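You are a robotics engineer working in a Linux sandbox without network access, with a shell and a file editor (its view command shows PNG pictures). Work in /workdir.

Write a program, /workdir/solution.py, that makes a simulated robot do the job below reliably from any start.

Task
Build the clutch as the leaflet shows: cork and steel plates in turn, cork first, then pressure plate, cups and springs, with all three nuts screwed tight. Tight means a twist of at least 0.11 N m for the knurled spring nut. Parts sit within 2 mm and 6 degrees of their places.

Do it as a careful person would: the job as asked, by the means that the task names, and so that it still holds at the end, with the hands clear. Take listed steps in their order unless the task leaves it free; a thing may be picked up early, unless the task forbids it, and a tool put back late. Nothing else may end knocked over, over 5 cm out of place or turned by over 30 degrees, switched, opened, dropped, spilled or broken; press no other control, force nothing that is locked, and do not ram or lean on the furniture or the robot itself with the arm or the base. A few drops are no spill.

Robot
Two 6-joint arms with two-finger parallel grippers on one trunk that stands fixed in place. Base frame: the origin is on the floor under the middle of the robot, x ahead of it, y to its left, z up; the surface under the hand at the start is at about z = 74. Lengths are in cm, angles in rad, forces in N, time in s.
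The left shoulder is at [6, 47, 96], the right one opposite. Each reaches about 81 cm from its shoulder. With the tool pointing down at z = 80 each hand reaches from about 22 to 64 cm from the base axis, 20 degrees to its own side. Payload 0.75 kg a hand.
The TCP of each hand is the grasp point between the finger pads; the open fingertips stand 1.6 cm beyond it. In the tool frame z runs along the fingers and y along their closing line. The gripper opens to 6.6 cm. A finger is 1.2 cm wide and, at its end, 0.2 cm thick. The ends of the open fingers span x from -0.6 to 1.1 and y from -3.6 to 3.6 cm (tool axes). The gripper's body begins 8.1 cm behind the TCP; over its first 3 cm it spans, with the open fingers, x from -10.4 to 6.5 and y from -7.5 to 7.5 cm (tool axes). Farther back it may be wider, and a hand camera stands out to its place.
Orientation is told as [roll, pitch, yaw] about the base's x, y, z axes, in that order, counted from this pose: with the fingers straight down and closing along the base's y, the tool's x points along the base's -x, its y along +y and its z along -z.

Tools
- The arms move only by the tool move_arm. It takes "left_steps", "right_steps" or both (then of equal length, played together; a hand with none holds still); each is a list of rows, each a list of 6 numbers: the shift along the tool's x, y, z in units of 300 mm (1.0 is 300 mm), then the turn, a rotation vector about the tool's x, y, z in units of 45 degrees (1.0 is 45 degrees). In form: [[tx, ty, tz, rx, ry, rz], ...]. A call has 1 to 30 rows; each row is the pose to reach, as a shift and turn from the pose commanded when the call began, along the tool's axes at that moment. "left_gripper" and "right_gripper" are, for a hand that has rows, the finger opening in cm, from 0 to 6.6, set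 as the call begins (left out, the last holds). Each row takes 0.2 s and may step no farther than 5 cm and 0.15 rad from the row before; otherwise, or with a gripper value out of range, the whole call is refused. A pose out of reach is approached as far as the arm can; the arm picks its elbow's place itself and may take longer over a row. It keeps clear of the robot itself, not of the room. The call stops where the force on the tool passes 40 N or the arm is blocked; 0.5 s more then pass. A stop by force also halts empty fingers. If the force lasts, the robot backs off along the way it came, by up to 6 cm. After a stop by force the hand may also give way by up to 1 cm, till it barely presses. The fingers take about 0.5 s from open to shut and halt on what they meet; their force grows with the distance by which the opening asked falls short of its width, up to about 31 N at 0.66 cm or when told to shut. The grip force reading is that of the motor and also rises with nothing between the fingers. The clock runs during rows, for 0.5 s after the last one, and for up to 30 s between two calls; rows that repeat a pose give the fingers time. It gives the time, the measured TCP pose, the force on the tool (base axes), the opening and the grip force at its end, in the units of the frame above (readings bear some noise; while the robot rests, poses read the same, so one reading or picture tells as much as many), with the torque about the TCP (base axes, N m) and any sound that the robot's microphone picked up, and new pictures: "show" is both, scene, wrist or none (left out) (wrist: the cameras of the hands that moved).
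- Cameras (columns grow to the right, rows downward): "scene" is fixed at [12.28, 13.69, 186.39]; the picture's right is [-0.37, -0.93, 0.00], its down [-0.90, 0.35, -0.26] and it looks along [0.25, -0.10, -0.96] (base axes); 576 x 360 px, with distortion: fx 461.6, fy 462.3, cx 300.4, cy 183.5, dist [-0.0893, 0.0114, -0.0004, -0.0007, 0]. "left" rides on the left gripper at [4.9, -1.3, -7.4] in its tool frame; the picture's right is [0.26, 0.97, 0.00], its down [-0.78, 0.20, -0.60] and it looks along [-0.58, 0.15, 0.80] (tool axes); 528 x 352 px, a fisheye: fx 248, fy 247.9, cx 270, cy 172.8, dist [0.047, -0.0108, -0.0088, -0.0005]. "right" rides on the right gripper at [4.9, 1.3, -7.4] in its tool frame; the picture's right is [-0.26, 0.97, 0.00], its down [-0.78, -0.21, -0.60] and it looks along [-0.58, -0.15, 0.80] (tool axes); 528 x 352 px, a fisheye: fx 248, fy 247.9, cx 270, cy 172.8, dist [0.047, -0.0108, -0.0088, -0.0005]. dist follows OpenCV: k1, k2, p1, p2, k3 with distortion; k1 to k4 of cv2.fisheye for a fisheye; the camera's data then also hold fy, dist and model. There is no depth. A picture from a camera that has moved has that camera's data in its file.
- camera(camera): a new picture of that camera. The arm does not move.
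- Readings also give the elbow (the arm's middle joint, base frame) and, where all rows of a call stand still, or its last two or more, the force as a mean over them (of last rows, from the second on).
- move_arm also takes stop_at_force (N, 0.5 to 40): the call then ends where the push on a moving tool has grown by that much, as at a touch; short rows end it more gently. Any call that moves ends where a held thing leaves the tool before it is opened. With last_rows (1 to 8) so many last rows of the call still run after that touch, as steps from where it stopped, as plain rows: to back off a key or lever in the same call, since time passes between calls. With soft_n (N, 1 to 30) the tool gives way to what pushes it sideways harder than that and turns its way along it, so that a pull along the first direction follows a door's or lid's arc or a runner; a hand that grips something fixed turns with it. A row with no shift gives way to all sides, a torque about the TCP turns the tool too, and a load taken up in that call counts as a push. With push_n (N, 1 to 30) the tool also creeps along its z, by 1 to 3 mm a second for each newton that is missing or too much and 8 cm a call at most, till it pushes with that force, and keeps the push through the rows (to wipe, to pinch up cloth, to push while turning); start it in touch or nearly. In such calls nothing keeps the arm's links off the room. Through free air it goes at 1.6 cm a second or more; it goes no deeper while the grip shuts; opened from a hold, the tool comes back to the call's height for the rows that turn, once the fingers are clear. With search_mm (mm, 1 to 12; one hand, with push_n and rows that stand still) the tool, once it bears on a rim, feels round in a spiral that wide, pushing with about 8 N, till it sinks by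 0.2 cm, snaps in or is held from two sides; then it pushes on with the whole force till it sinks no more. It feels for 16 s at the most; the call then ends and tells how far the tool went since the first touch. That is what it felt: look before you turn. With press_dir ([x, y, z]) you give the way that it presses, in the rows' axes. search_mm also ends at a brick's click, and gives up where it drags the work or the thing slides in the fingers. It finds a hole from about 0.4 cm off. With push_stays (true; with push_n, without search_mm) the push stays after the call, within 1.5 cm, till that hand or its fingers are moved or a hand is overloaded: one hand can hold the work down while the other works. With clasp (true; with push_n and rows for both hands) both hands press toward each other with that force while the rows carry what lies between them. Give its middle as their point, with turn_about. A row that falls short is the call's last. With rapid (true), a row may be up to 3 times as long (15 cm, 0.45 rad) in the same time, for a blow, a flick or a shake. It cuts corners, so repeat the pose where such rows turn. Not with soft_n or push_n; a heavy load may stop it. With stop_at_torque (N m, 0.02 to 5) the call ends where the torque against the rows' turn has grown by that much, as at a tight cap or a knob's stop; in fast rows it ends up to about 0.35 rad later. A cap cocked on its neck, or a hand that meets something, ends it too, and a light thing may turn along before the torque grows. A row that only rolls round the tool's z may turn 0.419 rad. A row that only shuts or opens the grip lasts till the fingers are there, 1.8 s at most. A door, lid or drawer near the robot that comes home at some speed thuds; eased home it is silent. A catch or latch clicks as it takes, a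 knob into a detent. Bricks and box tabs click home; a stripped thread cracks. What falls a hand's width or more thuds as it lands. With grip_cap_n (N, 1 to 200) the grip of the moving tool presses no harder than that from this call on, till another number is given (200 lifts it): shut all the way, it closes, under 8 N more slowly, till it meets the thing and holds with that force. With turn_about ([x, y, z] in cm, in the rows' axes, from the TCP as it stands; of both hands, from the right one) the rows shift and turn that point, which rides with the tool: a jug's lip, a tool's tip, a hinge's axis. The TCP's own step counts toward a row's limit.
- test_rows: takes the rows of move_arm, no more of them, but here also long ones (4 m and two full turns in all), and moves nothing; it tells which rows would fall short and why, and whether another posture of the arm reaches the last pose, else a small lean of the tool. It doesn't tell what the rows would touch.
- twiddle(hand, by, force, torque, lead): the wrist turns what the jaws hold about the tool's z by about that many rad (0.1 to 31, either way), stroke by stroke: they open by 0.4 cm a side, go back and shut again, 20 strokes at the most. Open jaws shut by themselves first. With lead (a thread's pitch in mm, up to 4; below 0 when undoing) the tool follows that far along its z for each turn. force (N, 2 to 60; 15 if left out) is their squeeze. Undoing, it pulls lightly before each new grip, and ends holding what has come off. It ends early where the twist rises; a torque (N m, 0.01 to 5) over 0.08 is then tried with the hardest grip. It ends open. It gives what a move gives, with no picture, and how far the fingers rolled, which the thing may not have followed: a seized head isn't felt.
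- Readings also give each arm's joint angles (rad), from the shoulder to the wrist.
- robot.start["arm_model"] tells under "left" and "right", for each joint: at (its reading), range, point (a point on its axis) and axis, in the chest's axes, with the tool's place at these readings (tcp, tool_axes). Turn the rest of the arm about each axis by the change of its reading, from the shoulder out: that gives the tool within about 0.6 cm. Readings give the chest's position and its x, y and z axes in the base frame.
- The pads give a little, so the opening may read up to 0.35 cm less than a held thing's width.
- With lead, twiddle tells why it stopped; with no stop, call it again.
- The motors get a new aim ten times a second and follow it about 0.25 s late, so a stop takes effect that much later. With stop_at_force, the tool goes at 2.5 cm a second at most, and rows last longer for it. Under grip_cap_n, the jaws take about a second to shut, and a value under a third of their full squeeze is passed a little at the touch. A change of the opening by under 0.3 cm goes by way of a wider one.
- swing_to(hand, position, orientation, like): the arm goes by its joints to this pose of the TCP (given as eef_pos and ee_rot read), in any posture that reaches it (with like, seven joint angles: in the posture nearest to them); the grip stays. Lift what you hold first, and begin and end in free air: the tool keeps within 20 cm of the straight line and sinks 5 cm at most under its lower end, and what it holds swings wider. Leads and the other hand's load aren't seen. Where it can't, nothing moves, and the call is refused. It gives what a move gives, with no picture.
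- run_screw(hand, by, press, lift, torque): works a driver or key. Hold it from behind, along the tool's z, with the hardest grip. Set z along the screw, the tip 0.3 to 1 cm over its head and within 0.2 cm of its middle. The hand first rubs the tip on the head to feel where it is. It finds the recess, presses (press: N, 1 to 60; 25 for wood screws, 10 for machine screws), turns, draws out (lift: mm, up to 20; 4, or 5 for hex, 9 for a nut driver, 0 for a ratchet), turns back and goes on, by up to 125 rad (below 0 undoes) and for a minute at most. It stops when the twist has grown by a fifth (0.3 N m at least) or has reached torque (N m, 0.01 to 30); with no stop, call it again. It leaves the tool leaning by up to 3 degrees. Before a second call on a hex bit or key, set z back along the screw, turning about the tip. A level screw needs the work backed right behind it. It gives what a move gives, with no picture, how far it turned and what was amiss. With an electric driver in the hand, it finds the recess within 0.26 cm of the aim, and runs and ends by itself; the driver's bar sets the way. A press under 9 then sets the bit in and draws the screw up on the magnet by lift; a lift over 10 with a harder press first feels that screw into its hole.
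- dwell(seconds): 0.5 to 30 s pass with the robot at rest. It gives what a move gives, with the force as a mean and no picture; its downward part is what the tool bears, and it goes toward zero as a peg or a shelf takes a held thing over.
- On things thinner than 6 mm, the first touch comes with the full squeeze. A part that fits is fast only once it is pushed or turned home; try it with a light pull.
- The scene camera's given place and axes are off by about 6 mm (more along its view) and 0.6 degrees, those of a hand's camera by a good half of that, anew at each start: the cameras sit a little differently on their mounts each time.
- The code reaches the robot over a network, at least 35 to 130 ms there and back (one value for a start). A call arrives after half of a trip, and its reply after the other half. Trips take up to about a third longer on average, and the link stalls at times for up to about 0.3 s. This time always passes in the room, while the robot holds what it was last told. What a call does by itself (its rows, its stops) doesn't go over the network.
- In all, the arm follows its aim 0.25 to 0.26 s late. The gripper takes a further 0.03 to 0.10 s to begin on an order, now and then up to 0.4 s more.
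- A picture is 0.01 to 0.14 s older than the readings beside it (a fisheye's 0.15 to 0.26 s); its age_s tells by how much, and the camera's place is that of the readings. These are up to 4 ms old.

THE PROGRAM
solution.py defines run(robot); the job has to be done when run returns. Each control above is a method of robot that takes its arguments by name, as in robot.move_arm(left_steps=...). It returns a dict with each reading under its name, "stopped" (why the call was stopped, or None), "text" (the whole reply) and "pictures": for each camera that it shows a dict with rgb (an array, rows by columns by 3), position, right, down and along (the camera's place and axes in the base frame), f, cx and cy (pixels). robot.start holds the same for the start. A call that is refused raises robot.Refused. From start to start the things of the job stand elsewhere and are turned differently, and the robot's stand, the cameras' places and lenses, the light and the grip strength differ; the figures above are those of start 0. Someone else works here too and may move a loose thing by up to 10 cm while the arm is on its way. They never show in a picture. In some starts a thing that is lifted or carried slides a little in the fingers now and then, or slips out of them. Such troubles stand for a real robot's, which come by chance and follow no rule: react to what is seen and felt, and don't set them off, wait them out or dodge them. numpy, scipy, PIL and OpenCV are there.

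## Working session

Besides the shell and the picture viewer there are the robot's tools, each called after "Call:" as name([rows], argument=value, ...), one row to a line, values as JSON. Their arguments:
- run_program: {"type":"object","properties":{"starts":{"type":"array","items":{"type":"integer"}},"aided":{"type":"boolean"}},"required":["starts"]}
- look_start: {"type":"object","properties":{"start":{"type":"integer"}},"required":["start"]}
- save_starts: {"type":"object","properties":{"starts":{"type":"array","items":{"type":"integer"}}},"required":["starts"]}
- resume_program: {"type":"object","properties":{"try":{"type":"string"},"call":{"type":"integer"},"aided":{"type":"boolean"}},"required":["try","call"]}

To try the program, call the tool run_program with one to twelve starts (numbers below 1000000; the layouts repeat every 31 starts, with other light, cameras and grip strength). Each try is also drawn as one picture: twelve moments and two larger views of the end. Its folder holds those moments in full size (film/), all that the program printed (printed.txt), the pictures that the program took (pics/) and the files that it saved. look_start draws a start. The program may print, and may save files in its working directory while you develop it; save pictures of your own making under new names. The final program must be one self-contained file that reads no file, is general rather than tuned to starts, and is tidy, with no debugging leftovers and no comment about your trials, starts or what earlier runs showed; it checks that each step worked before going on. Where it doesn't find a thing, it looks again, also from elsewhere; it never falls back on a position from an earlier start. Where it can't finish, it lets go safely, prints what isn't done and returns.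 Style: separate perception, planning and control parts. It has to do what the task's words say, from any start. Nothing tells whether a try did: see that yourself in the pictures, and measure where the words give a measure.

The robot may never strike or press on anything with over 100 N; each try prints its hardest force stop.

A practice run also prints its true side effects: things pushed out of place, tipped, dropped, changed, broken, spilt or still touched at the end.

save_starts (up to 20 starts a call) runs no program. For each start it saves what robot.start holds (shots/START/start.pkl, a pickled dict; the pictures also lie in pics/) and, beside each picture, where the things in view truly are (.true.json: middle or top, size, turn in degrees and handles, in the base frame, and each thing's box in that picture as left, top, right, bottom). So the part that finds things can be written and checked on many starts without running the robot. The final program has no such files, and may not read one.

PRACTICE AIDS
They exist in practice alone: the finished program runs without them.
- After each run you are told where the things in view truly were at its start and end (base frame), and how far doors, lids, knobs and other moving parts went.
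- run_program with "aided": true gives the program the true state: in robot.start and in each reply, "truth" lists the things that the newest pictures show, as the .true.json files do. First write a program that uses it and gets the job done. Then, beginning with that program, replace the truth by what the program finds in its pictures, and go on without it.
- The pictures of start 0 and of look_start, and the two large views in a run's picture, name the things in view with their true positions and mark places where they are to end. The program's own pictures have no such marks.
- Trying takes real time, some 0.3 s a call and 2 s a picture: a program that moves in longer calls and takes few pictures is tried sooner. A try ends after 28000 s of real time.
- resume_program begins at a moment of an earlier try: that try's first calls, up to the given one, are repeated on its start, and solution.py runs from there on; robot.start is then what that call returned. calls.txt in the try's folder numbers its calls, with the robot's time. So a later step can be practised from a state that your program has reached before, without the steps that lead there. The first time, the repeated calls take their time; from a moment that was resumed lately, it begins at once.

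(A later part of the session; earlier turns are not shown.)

```bash
cd /workdir && wc -l src/*.py dev/harness.py && cat build.sh && cat exp/f2.py && cat src/i_plan.py
```

```text
   207 src/a_geometry.py
   478 src/b_shapes.py
   416 src/c_vision.py
   143 src/d_calibration.py
   213 src/e_scene.py
   103 src/h_space.py
   376 src/i_plan.py
   227 src/k_arm.py
   183 src/l_work.py
   131 src/m_survey.py
   147 src/n_fit.py
   122 src/o_nut.py
   157 src/p_job.py
    55 dev/harness.py
  2958 total
#!/bin/bash
# build.sh            -> final solution.py ;  build.sh exp.py -> solution.py with harness + experiment
cd /workdir
if [ -z "$1" ]; then cat src/*.py > solution.py; else (echo "import os;os.environ['OPENBLAS_NUM_THREADS']='1'"; cat src/*.py dev/harness.py "$@") > solution.py; fi
python3 -m py_compile solution.py && wc -l solution.py
import resource
START=int(os.getcwd().split('_start')[-1]) if '_start' in os.getcwd() else 0
exec(open('/workdir/exp/modes.py').read())
class TimeUp(Exception): pass
def probe(job,robot):
    arm=job.worker.arms['left'];now=arm.linkage.forward(arm.joints)
    for y,z,yaw,lean in [(10,77,0,0),(10,77,np.pi/2,0),(10,77,-1.8,0),(-10,77,-.5,0),(-10,79,-.4,.6),(10,79,0,.6),(10,85,0,.6),(30,77,0,0),(30,77,-np.pi/2,0),(10,90,0,0),(10,77,-2.8,0)]:
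        rows=[step_between(now,pose(pointing(yaw,lean,yaw),(x,y,z))) for x in range(36,6,-1)]
        try: r=robot.test_rows(left_steps=[list(np.r_[s[:3]/30,s[3:]/(np.pi/4)]) for s in rows]);note('PROBE',y,z,yaw,lean,r['text'][:700].replace('\n',' | '))
        except Exception as e: note('PROBE',y,z,yaw,lean,repr(e))
def run(robot):
    t=time.time();robot=logged(robot);mode=MODES.get(START,'')
    send=Arm.send
    def timed(s,*a,**k):
        if time.time()-t>LIMIT: raise TimeUp
        return send(s,*a,**k)
    Arm.send=timed
    if 'nohook' in mode: Fitter.hook=lambda s,t:None
    job=Job(robot)
    try:
        try:
            if 'rings' in mode: job.open_seats=job.open_seats[:8]
            job.persist(job.surveyor.take_stock)
            note('STOCK',[(s.name,job.scene.missing(s)) for s in (CorkPlate,SteelPlate,PressurePlate,Cup,Spring,Nut) if job.scene.missing(s)])
            if 'small' in mode:
                job.scene.basket.shape.mounted+=[Thing(s.shape,s.pose) for s in job.open_seats[:7]];del job.open_seats[:7]
                _m=Scene.missing;Scene.missing=lambda s,sh:0 if sh.name in('cork plate','steel plate') else _m(s,sh)
            while job.open_seats:
                note('SEAT',job.open_seats[0].shape.name,'sim %.0f real %.0f'%(robot.last['time'],time.time()-t));job.fill(job.open_seats[0])
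        except Impasse as e: print('Cannot go on:',e);note('IMPASSE',e)
        job.finish()
        if 'probe' in mode: probe(job,robot.r)
    except TimeUp: print('time up')
    finally: note('END sim %.0f real %.0f cpu %.0f rss %.0f'%(robot.last['time'],time.time()-t,time.process_time(),resource.getrusage(0).ru_maxrss/1e3))
# --------------------------------------------------------------------------
# Planning: which hand takes a part, how, and where to
# --------------------------------------------------------------------------

Hold = namedtuple("Hold", "tool pinch width lean")
Seat = namedtuple("Seat", "shape pose stud")
Move = namedtuple("Move", "cost hand hold grasp place")
Plan = namedtuple("Plan", "cost move last")
Drag = namedtuple("Drag", "hand tool shift")
NO_MOVE = Move(np.inf, None, None, None, None)
ROOM = 0.7
TIP = np.array([0.3, 0, Fingertips.end])
NUT_PINCH = np.array([0.24, 0, Fingertips.end - 0.45])


def hold_at(point, yaw, lean, depth, width, across=0.3):
    """A hold with a point of the part between the pads, so deep in from the fingertips."""
    rotation, pinch = pointing(yaw, lean, yaw), np.array([across, 0, Fingertips.end - depth])
    return Hold(pose(rotation, point - rotation @ pinch), pinch, width, lean)


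def holds(shape):
    """The ways to hold a part, apart from those that its symmetry adds."""
    if isinstance(shape, PressurePlate):
        return [hold_at(0.95 * UP, yaw, lean, 0.45, 2 * shape.knob)
                for yaw in np.arange(0, 120, 15) * DEG for lean in np.array([0, 15, 30, 42]) * DEG]
    if isinstance(shape, Plate):
        angle, outer = (0, shape.tab_end) if isinstance(shape, CorkPlate) else (np.pi / 6, shape.outer)
        point = (outer + shape.inner) / 2 * heading(angle) - shape.thick / 2 * UP
        return [hold_at(point, angle + side * np.pi / 2, lean, shape.thick / 2 + 0.2, outer - shape.inner)
                for side in (-1, 1) for lean in np.array([0, 8, 15, 22, 30, -15]) * DEG]
    return [hold_at((shape.top - shape.grip) * UP, 0, lean, 0.3 + 0.1 * (lean == 0), 2 * shape.rim,
                    0.24 if isinstance(shape, Nut) and not lean else 0.3)
            for lean in np.unique(np.outer((-1, 1), (0, 12, 22, 30, 36, 42, 48, 54, 62, 75, 90))) * DEG]


def end_holds(shape):
    """The ways to hold a small part by its ends."""
    hold = hold_at(np.zeros(3), 0, 0.0, 0.2, shape.length)
    return [hold._replace(tool=pose(rot_z(spin * DEG) @ rot_x(side * np.pi / 2)) @ hold.tool)
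            for side in (-1, 1) for spin in (0, 4, 8, 12)]


def turns(shape):
    """The turns that leave a part as it is."""
    count = shape.symmetry or 24
    spins = [pose(rot_z(2 * np.pi * k / count)) for k in range(count)]
    flipped = [pose(rot_x(np.pi)) @ spin for spin in spins]
    return spins + flipped if shape.reversible else spins


def seats(basket):
    """Where the parts belong in the basket's frame, in the order of the leaflet."""
    places, level = [], basket.floor
    for shape in [CorkPlate(), SteelPlate()] * 3 + [CorkPlate(), PressurePlate()]:
        level += shape.thick
        yaw = {CorkPlate: 0, SteelPlate: np.pi / 6, PressurePlate: basket.first_stud}[type(shape)]
        places.append(Seat(shape, flat_pose(0, 0, level, yaw), None))
    cup_bottom = level + Cup.flange - Cup.length
    for shape, bottom in ((Cup(), cup_bottom), (Spring(), cup_bottom + Cup.floor), (Nut(), basket.stud_top)):
        places += [Seat(shape, flat_pose(*stud, bottom - shape.bottom), k) for k, stud in enumerate(basket.studs())]
    return places


def crowding(gaps, wanted):
    """The cost of fingers that come nearer to things than wanted."""
    if gaps.min() < -0.35:
        return np.inf
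    return 3 * max(wanted - gaps.min(), 0) + 6 * max(-gaps.min(), 0) + np.maximum(wanted - gaps, 0).sum() / 10


class Planner:
    """Chooses hands, holds and resting places."""

    HOVER, REGRASP, MOST_DRAG, MOST_LEVER = 4.5, 2.0, 4.1, 34.0
    NUT_HEIGHT, MOST_SKEW, FIRST_TURN = 8.8, 17 * DEG, 0.8

    def __init__(self, scene, space):
        self.scene, self.space = scene, space
        self.attempt, self.shunned = None, []

    def shun_attempt(self):
        """Makes the tool pose of the last attempt dear, so that the next is made in another way."""
        self.shunned += [] if self.attempt is None else [self.attempt]
        self.attempt = None

    def reach_cost(self, hand, tool):
        if tool[2, 2] > -0.45:
            return np.inf
        failures = sum(apart(tool, other) < 1.5 and np.trace(tool[:3, :3].T @ other[:3, :3]) > 2.75
                       for other in self.shunned)
        return failures + max(self.space.strain(hand, tool), self.space.strain(hand, raised(tool, self.HOVER)))

    def body_cost(self, tool, ignore=()):
        """The cost of a gripper's body that comes near things."""
        gap = self.space.clearance(apply(tool, HAND_BODY), ignore)
        return 5 * max(0.7 - gap, 0) if gap > 0.15 else np.inf

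    def cheapest(self, hand, tools, room_cost):
        """The best of some tool poses: first by reach, then by the room for the hand."""
        best = (np.inf, None)
        for cost, k in sorted((self.reach_cost(hand, tool), k) for k, tool in enumerate(tools)):
            if cost >= best[0]:
                break
            best = min(best, (cost + room_cost(tools[k]), k), key=first)
        return best

    def on_table(self, hand, hold, part, place):
        """The cost of holding a part at a place on the table, and the part's best turn there."""
        fingers, give = finger_points(hold.width + ROOM), 0.2 * isinstance(part.shape, Plate)

        def room_cost(tool):
            cost = self.body_cost(tool, [part]) + 8 * tool[2, 1] ** 2
            if np.isfinite(cost):
                cost += crowding(self.space.gaps(apply(raised(tool, give), fingers), [part], 1.0), 0.4)
            return cost

        places = [place @ turn for turn in turns(part.shape)]
        cost, k = self.cheapest(hand, [turned @ hold.tool for turned in places], room_cost)
        return cost, None if k is None else places[k]

    def release_height(self, seat, held):
        """How far over its seat a part has to be let go, for the fingertips to stay clear."""
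        basket, tips = self.scene.basket.shape, Fingertips(1.0).corners(1, 0)
        lowest = apply(seat.pose @ inverse(held), tips)[:, 2].min()
        return max(max(basket.hub_top, basket.level) + 0.15 - lowest, seat.shape.drop)

    def in_basket(self, hand, hold, seat):
        """The cost of bringing a part to its seat, and the part's best turn there."""
        basket, fingers = self.scene.basket, finger_points(hold.width + 0.5)

        def room_cost(tool):
            gaps = basket.shape.close_distance(apply(inverse(basket.pose) @ tool, fingers), seat.stud)
            cost = self.body_cost(tool) + crowding(gaps, 0.25)
            if isinstance(seat.shape, Nut):
                cost += self.space.strain(hand, raised(swivelled(tool, hold.pinch, self.FIRST_TURN), 1))
            return cost

        height = self.release_height(seat, inverse(hold.tool))
        places = [seat.pose @ turn for turn in turns(seat.shape) if turn[2, 2] > 0]
        cost, k = self.cheapest(hand, [raised(basket.pose @ place, height) @ hold.tool for place in places], room_cost)
        return cost + abs(hold.lean) * (3 if isinstance(seat.shape, Plate) else 1), None if k is None else places[k]

    def hold_cost(self, hand, hold):
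        """Rings are best seen on the side away from the camera; a level hand is the most exact."""
        return 0.3 * (inverse(hold.tool)[1, 3] * SIDES[hand] < -1) + 0.3 * abs(hold.lean)

    def grasps(self, part, place, ways=holds):
        """For each hand and hold, the cheapest way to hold a part that lies at a place."""
        options = {}
        for hand, (k, hold) in itertools.product(SIDES, enumerate(ways(part.shape))):
            cost, turned = self.on_table(hand, hold, part, place)
            if np.isfinite(cost):
                options[hand, k] = Move(cost + self.hold_cost(hand, hold), hand, hold, turned, None)
        return options

    def direct(self, grasps, seat_costs):
        return min((move._replace(cost=move.cost + seat_costs[key][0], place=seat_costs[key][1])
                    for key, move in grasps.items()), key=first, default=NO_MOVE)

    def seat_costs(self, seat):
        return {(hand, k): self.in_basket(hand, hold, seat)
                for hand in SIDES for k, hold in enumerate(holds(seat.shape))}

    def carry(self, grasps, part, place):
        """The cheapest way to set a part down at a place."""
        best = NO_MOVE
        for move in sorted(grasps.values(), key=first):
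            if move.cost < best.cost:
                cost, turned = self.on_table(move.hand, move.hold, part, place)
                best = min(best, move._replace(cost=move.cost + cost, place=turned), key=first)
        return best

    def is_free(self, part, place, footprint):
        return self.space.clearance(apply(place, footprint), [part]) > 0.25

    def level_feet(self, spacing, footing, overhang=0):
        """Points on the table and the trays round which a circle lies level, but for some twelfths of it in a row."""
        spots = itertools.product(np.arange(Scene.WORKPLACE[0][0] + 4.5, 13, spacing), np.arange(-42, 43, spacing), [0])
        points = apply(self.scene.middle(), list(spots))
        levels = self.scene.support(points[:, None] + arc(footing, 0, 12)[0])
        points[:, 2] = levels.max(axis=1)
        low = levels < points[:, 2:]
        return points[~np.all([np.roll(low, k, axis=1) for k in range(overhang + 1)], axis=0).any(axis=1)]

    def stations(self, part):
        """Free places at which a part can rest upright, each with a cost; a plate is best raised off its ground."""
        shape = part.shape
        if isinstance(shape, Sleeve):
            places = [(0, flat_pose(*foot - shape.bottom * UP)) for foot in self.level_feet(3, 1.5)]
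            radii = (0.1, 0.8, 1.6, 2.4)
        else:
            places = [(0, tray.pose @ flat_pose(*spot, Tray.rail_top + shape.thick))
                      for tray in self.scene.trays.values() for spot in tray.shape.rests()]
            places += [(1, tray.pose @ flat_pose(*spot, shape.thick))
                       for tray in self.scene.trays.values() for spot in tray.shape.sidings()]
            places += [(1, flat_pose(*foot + shape.thick * UP)) for foot in self.level_feet(1.5, 4.3, 4)]
            radii = np.arange(shape.size, shape.inner - 1, -0.5)
        footprint = np.concatenate([arc(radius, shape.bottom + 0.3, 6 + int(14 * radius))[0] for radius in radii])
        others = [other for other in self.scene.parts if other is not part and isinstance(other.shape, Plate)]
        return [(cost, place) for cost, place in places if self.is_free(part, place, footprint)
                and all(apart(place, other.pose) > other.shape.size + shape.size for other in others)]

    def spread(self, stations, rank, count):
        """The best ranked stations that lie some way from each other."""
        chosen = []
        for cost, place in sorted(stations, key=lambda station: station[0] + rank(station[1][:3, 3])):
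            if len(chosen) < count and all(apart(place, other) > 4 or abs(place[2, 3] - other[2, 3]) > 0.5 for _, other in chosen):
                chosen.append((cost, place))
        return chosen

    def handy(self, stations, hands, count):
        """The stations that lie best for all of some hands."""
        shoulders = [self.space.calibration.linkage[hand].shoulder for hand in hands]
        return self.spread(stations, lambda point: 0.15 * max(
            abs(np.hypot(*(point - shoulder)[:2]) - 45) for shoulder in shoulders), count)

    def by_station(self, part, grasps, seat_costs, stations, best):
        """The best plan that sets a part down at one of some stations, if it betters the best so far."""
        yaws = np.arange(0, 1, 0.25) * 2 * np.pi / part.shape.symmetry if part.shape.symmetry else [0]
        for (extra, station), yaw in itertools.product(stations, yaws):
            place = station @ pose(rot_z(yaw))
            move = self.carry(grasps, part, place)
            if move.cost + extra + self.REGRASP < best.cost:
                cost = move.cost + extra + self.REGRASP + self.direct(self.grasps(part, place), seat_costs).cost
                best = min(best, Plan(cost, move, False), key=first)
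        return best

    def to_seat(self, part, seat):
        """The best plan for bringing a part to its seat: its cost, its first move, and whether that is the last."""
        grasps, seat_costs = self.grasps(part, part.pose), self.seat_costs(seat)
        move = self.direct(grasps, seat_costs)
        best = Plan(move.cost, move, True)
        if best.cost < min(cost for cost, _ in seat_costs.values()) + self.REGRASP + 0.5:
            return best
        fitting = {hand for (hand, _), (cost, _) in seat_costs.items() if np.isfinite(cost)}
        stations = self.stations(part)
        for hands in {frozenset([hand, other]) for hand in fitting for other, _ in grasps}:
            best = self.by_station(part, grasps, seat_costs, self.handy(stations, hands, 5), best)
        if best.cost > 9 and isinstance(part.shape, Sleeve):
            best = min(best, self.lay_down(part, grasps), key=first)
        if best.cost > 12 and is_lying(part.pose):
            best = min(best, self.lay_down(part, self.grasps(part, part.pose, end_holds)), key=first)
        return best

    def lay_down(self, part, grasps):
        """A plan that first lays a small part where it is easy to stand up: with its top toward the shoulder."""
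        best = NO_MOVE
        for hand in {hand for hand, _ in grasps}:
            for _, place in self.handy(self.stations(part), [hand], 4):
                foot = place[:3, 3] + part.shape.bottom * UP
                lying = flat_pose(*foot, self.space.bearing(hand, foot) + np.pi) @ part.shape.rests()[2]
                if apart(lying, part.pose) > 2 or lying[:3, 2] @ part.pose[:3, 2] < 0.8:
                    best = min(best, self.carry(grasps, part, lying), key=first)
        return Plan(best.cost + 3 * self.REGRASP, best, False)

    def aside(self, part):
        """The cheapest move of a part to a free place, away from where one hand leaves things for the other."""
        grasps, shoulders = self.grasps(part, part.pose), [pose(None, arm.shoulder) for arm in self.space.calibration.linkage.values()]
        stations = [(0.3 * max(86 - max(apart(place, shoulder) for shoulder in shoulders), 0), place)
                    for _, place in self.stations(part) if apart(place, part.pose) > part.shape.size + 4.8]
        moves = [(extra, self.carry(grasps, part, place)) for hand in {hand for hand, _ in grasps}
                 for extra, place in self.handy(stations, [hand], 5)]
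        return min((move._replace(cost=move.cost + extra) for extra, move in moves), key=first, default=NO_MOVE)

    def in_the_way(self, part, seat):
        """Another part that can be moved aside, and without which a part gets to its seat; None if there is none."""
        parts, middle = self.scene.parts, self.scene.middle() @ flat_pose(-8, -12, 0)
        others = [other for other in parts if other is not part and not self.scene.lying_on(other)]
        for other in sorted(others, key=lambda other: min(apart(other.pose, part.pose), apart(other.pose, middle)))[:4]:
            parts.remove(other)
            cost = self.to_seat(part, seat).cost
            parts.append(other)
            if np.isfinite(cost) and np.isfinite(self.aside(other).cost):
                return other
        return None

    def making_room(self, part):
        """The short drag of the basket after which a part is easiest to take, or None if none helps."""
        basket, options = self.scene.basket, []
        place, home = basket.pose, shifted(basket.pose, -self.scene.basket_dragged)
        rim = rectangle((-Basket.base_x, -Basket.base_y), (Basket.base_x, Basket.base_y), 1.0, 20)[0]
        needed = min(0.5, self.space.clearance(apply(place, rim), [basket]) - 0.1)
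        for distance, k in itertools.product((0.65 * self.MOST_DRAG, self.MOST_DRAG), range(24)):
            goal = shifted(home, distance * heading(k * np.pi / 12))
            shift = goal[:3, 3] - place[:3, 3]
            levers = {hand: abs(np.cross(place[:3, 3] - arm.shoulder, unit(shift))[2])
                      for hand, arm in self.space.calibration.linkage.items()}
            if apart(goal, place) > 1 and min(levers.values()) < self.MOST_LEVER and all(
                    self.space.clearance(apply(blend(place, goal, share), rim), [basket]) > needed for share in (0.5, 1)):
                basket.pose = blend(place, goal, 0.9)
                costs = [move.cost for move in self.grasps(part, part.pose).values()]
                basket.pose = place
                options += [(min(costs) - 0.05 * len(costs) + 0.02 * lever, hand, shift)
                            for hand, lever in levers.items() if costs and lever < self.MOST_LEVER]
        for _, hand, shift in sorted(options, key=first):
            tool = self.stud_grip(hand, shift)
            if tool is not None:
                return Drag(hand, tool, shift)
        return None

    def stud_grip(self, hand, shift):
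        """The pose in which to drag the basket by the free stud that lies best in line with a shift."""
        basket, fingers, best = self.scene.basket, finger_points(1.6), (np.inf, None)
        turned = [pointing(yaw, lean, yaw) for yaw in np.arange(0, 360, 15) * DEG
                  for lean in np.array([0, 12, 24, 36, -12, -24, -36]) * DEG]
        for stud, centre in enumerate(basket.shape.studs()):
            top = max([6.4] + [part.pose[2, 3] + part.shape.top for part in basket.shape.mounted
                               if np.hypot(*(part.pose[:2, 3] - centre)) < 1])
            point = apply(basket.pose, (*centre, top + 0.3))

            def room_cost(tool):
                gaps = basket.shape.close_distance(apply(inverse(basket.pose) @ tool, fingers), stud)
                return crowding(gaps, 0.3) + 2 * (1 + tool[2, 2]) + self.reach_cost(hand, shifted(tool, shift))

            tools = [pose(rotation, point - rotation @ TIP) for rotation in turned]
            cost, k = self.cheapest(hand, tools, room_cost)
            if k is not None and top < Basket.stud_top:
                offside = abs(np.cross(point - basket.pose[:3, 3], unit(shift))[2])
                best = min(best, (cost + offside + point[2], tools[k]), key=first)
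        return best[1]

    def resting_place(self, hand, hold, part):
        """The pose in which to set down a part that a hand holds, or None if there is no place."""
        best = (np.inf, None)
        for extra, place in self.handy(self.stations(part), [hand], 8):
            cost, turned = self.on_table(hand, hold, part, place)
            best = min(best, (cost + extra, turned), key=first)
        return best[1]

    def touch(self, point):
        """The hand and the pose with which to set shut fingertips on a point in the basket's frame."""
        basket, fingers, options = self.scene.basket, finger_points(0), []

        def room_cost(tool):
            return (crowding(basket.shape.close_distance(apply(inverse(basket.pose) @ tool, fingers)), 0.2)
                    + 2 * (1 + tool[2, 2]))

        for hand in SIDES:
            tip = apply(basket.pose, point)
            turned = [pointing(yaw, lean, self.space.bearing(hand, tip))
                      for yaw in np.arange(0, 360, 15) * DEG for lean in np.array([0, 12, 24, 36]) * DEG]
            tools = [pose(rotation, tip - rotation @ TIP) for rotation in turned]
            cost, k = self.cheapest(hand, tools, room_cost)
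            options += [] if k is None else [(cost, hand, tools[k])]
        if not options:
            raise Impasse("a part that hangs in the basket is out of reach")
        return min(options, key=first)[1:]

    def nut_grip(self, hand, seat, sweep=0.0):
        """The most upright pose round a nut on its stud that can swivel by `sweep` either way; it is so swivelled."""
        point = apply(self.scene.basket.pose, (*seat.pose[:2, 3], self.NUT_HEIGHT))
        bearing = self.space.bearing(hand, point)
        for lean in np.arange(0, 46, 1.5) * DEG:
            rotation = pointing(bearing, lean, bearing)
            tool = pose(rotation, point - rotation @ NUT_PINCH)
            if all(self.space.calibration.joints(hand, raised(swivelled(tool, NUT_PINCH, angle), rise))[2] > 0.36
                   for angle in (-sweep, sweep) for rise in (0, 1)):
                break
        return swivelled(tool, NUT_PINCH, sweep)

    def nut_hand(self, seat):
        return min(SIDES, key=lambda hand: self.nut_grip(hand, seat)[2, 2]
                   + 1e-4 * np.linalg.norm(self.scene.basket.pose[:3, 3] - self.space.calibration.linkage[hand].shoulder))

    def nut_stroke(self, hand, seat):
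        """How far the wrist can roll either way with a nut: the pads must stay about upright, and the hand clear."""
        middle = self.nut_grip(hand, seat)
        for angle in np.arange(0.5, 2.61, 0.1):
            tools = [rolled(middle, NUT_PINCH, side * (angle + 0.1)) for side in (-1, 1)]
            if any(abs(tool[2, 1]) > np.sin(self.MOST_SKEW) or self.space.clearance(apply(tool, HAND_BODY)) < 0.7
                   for tool in tools):
                break
        return angle
```

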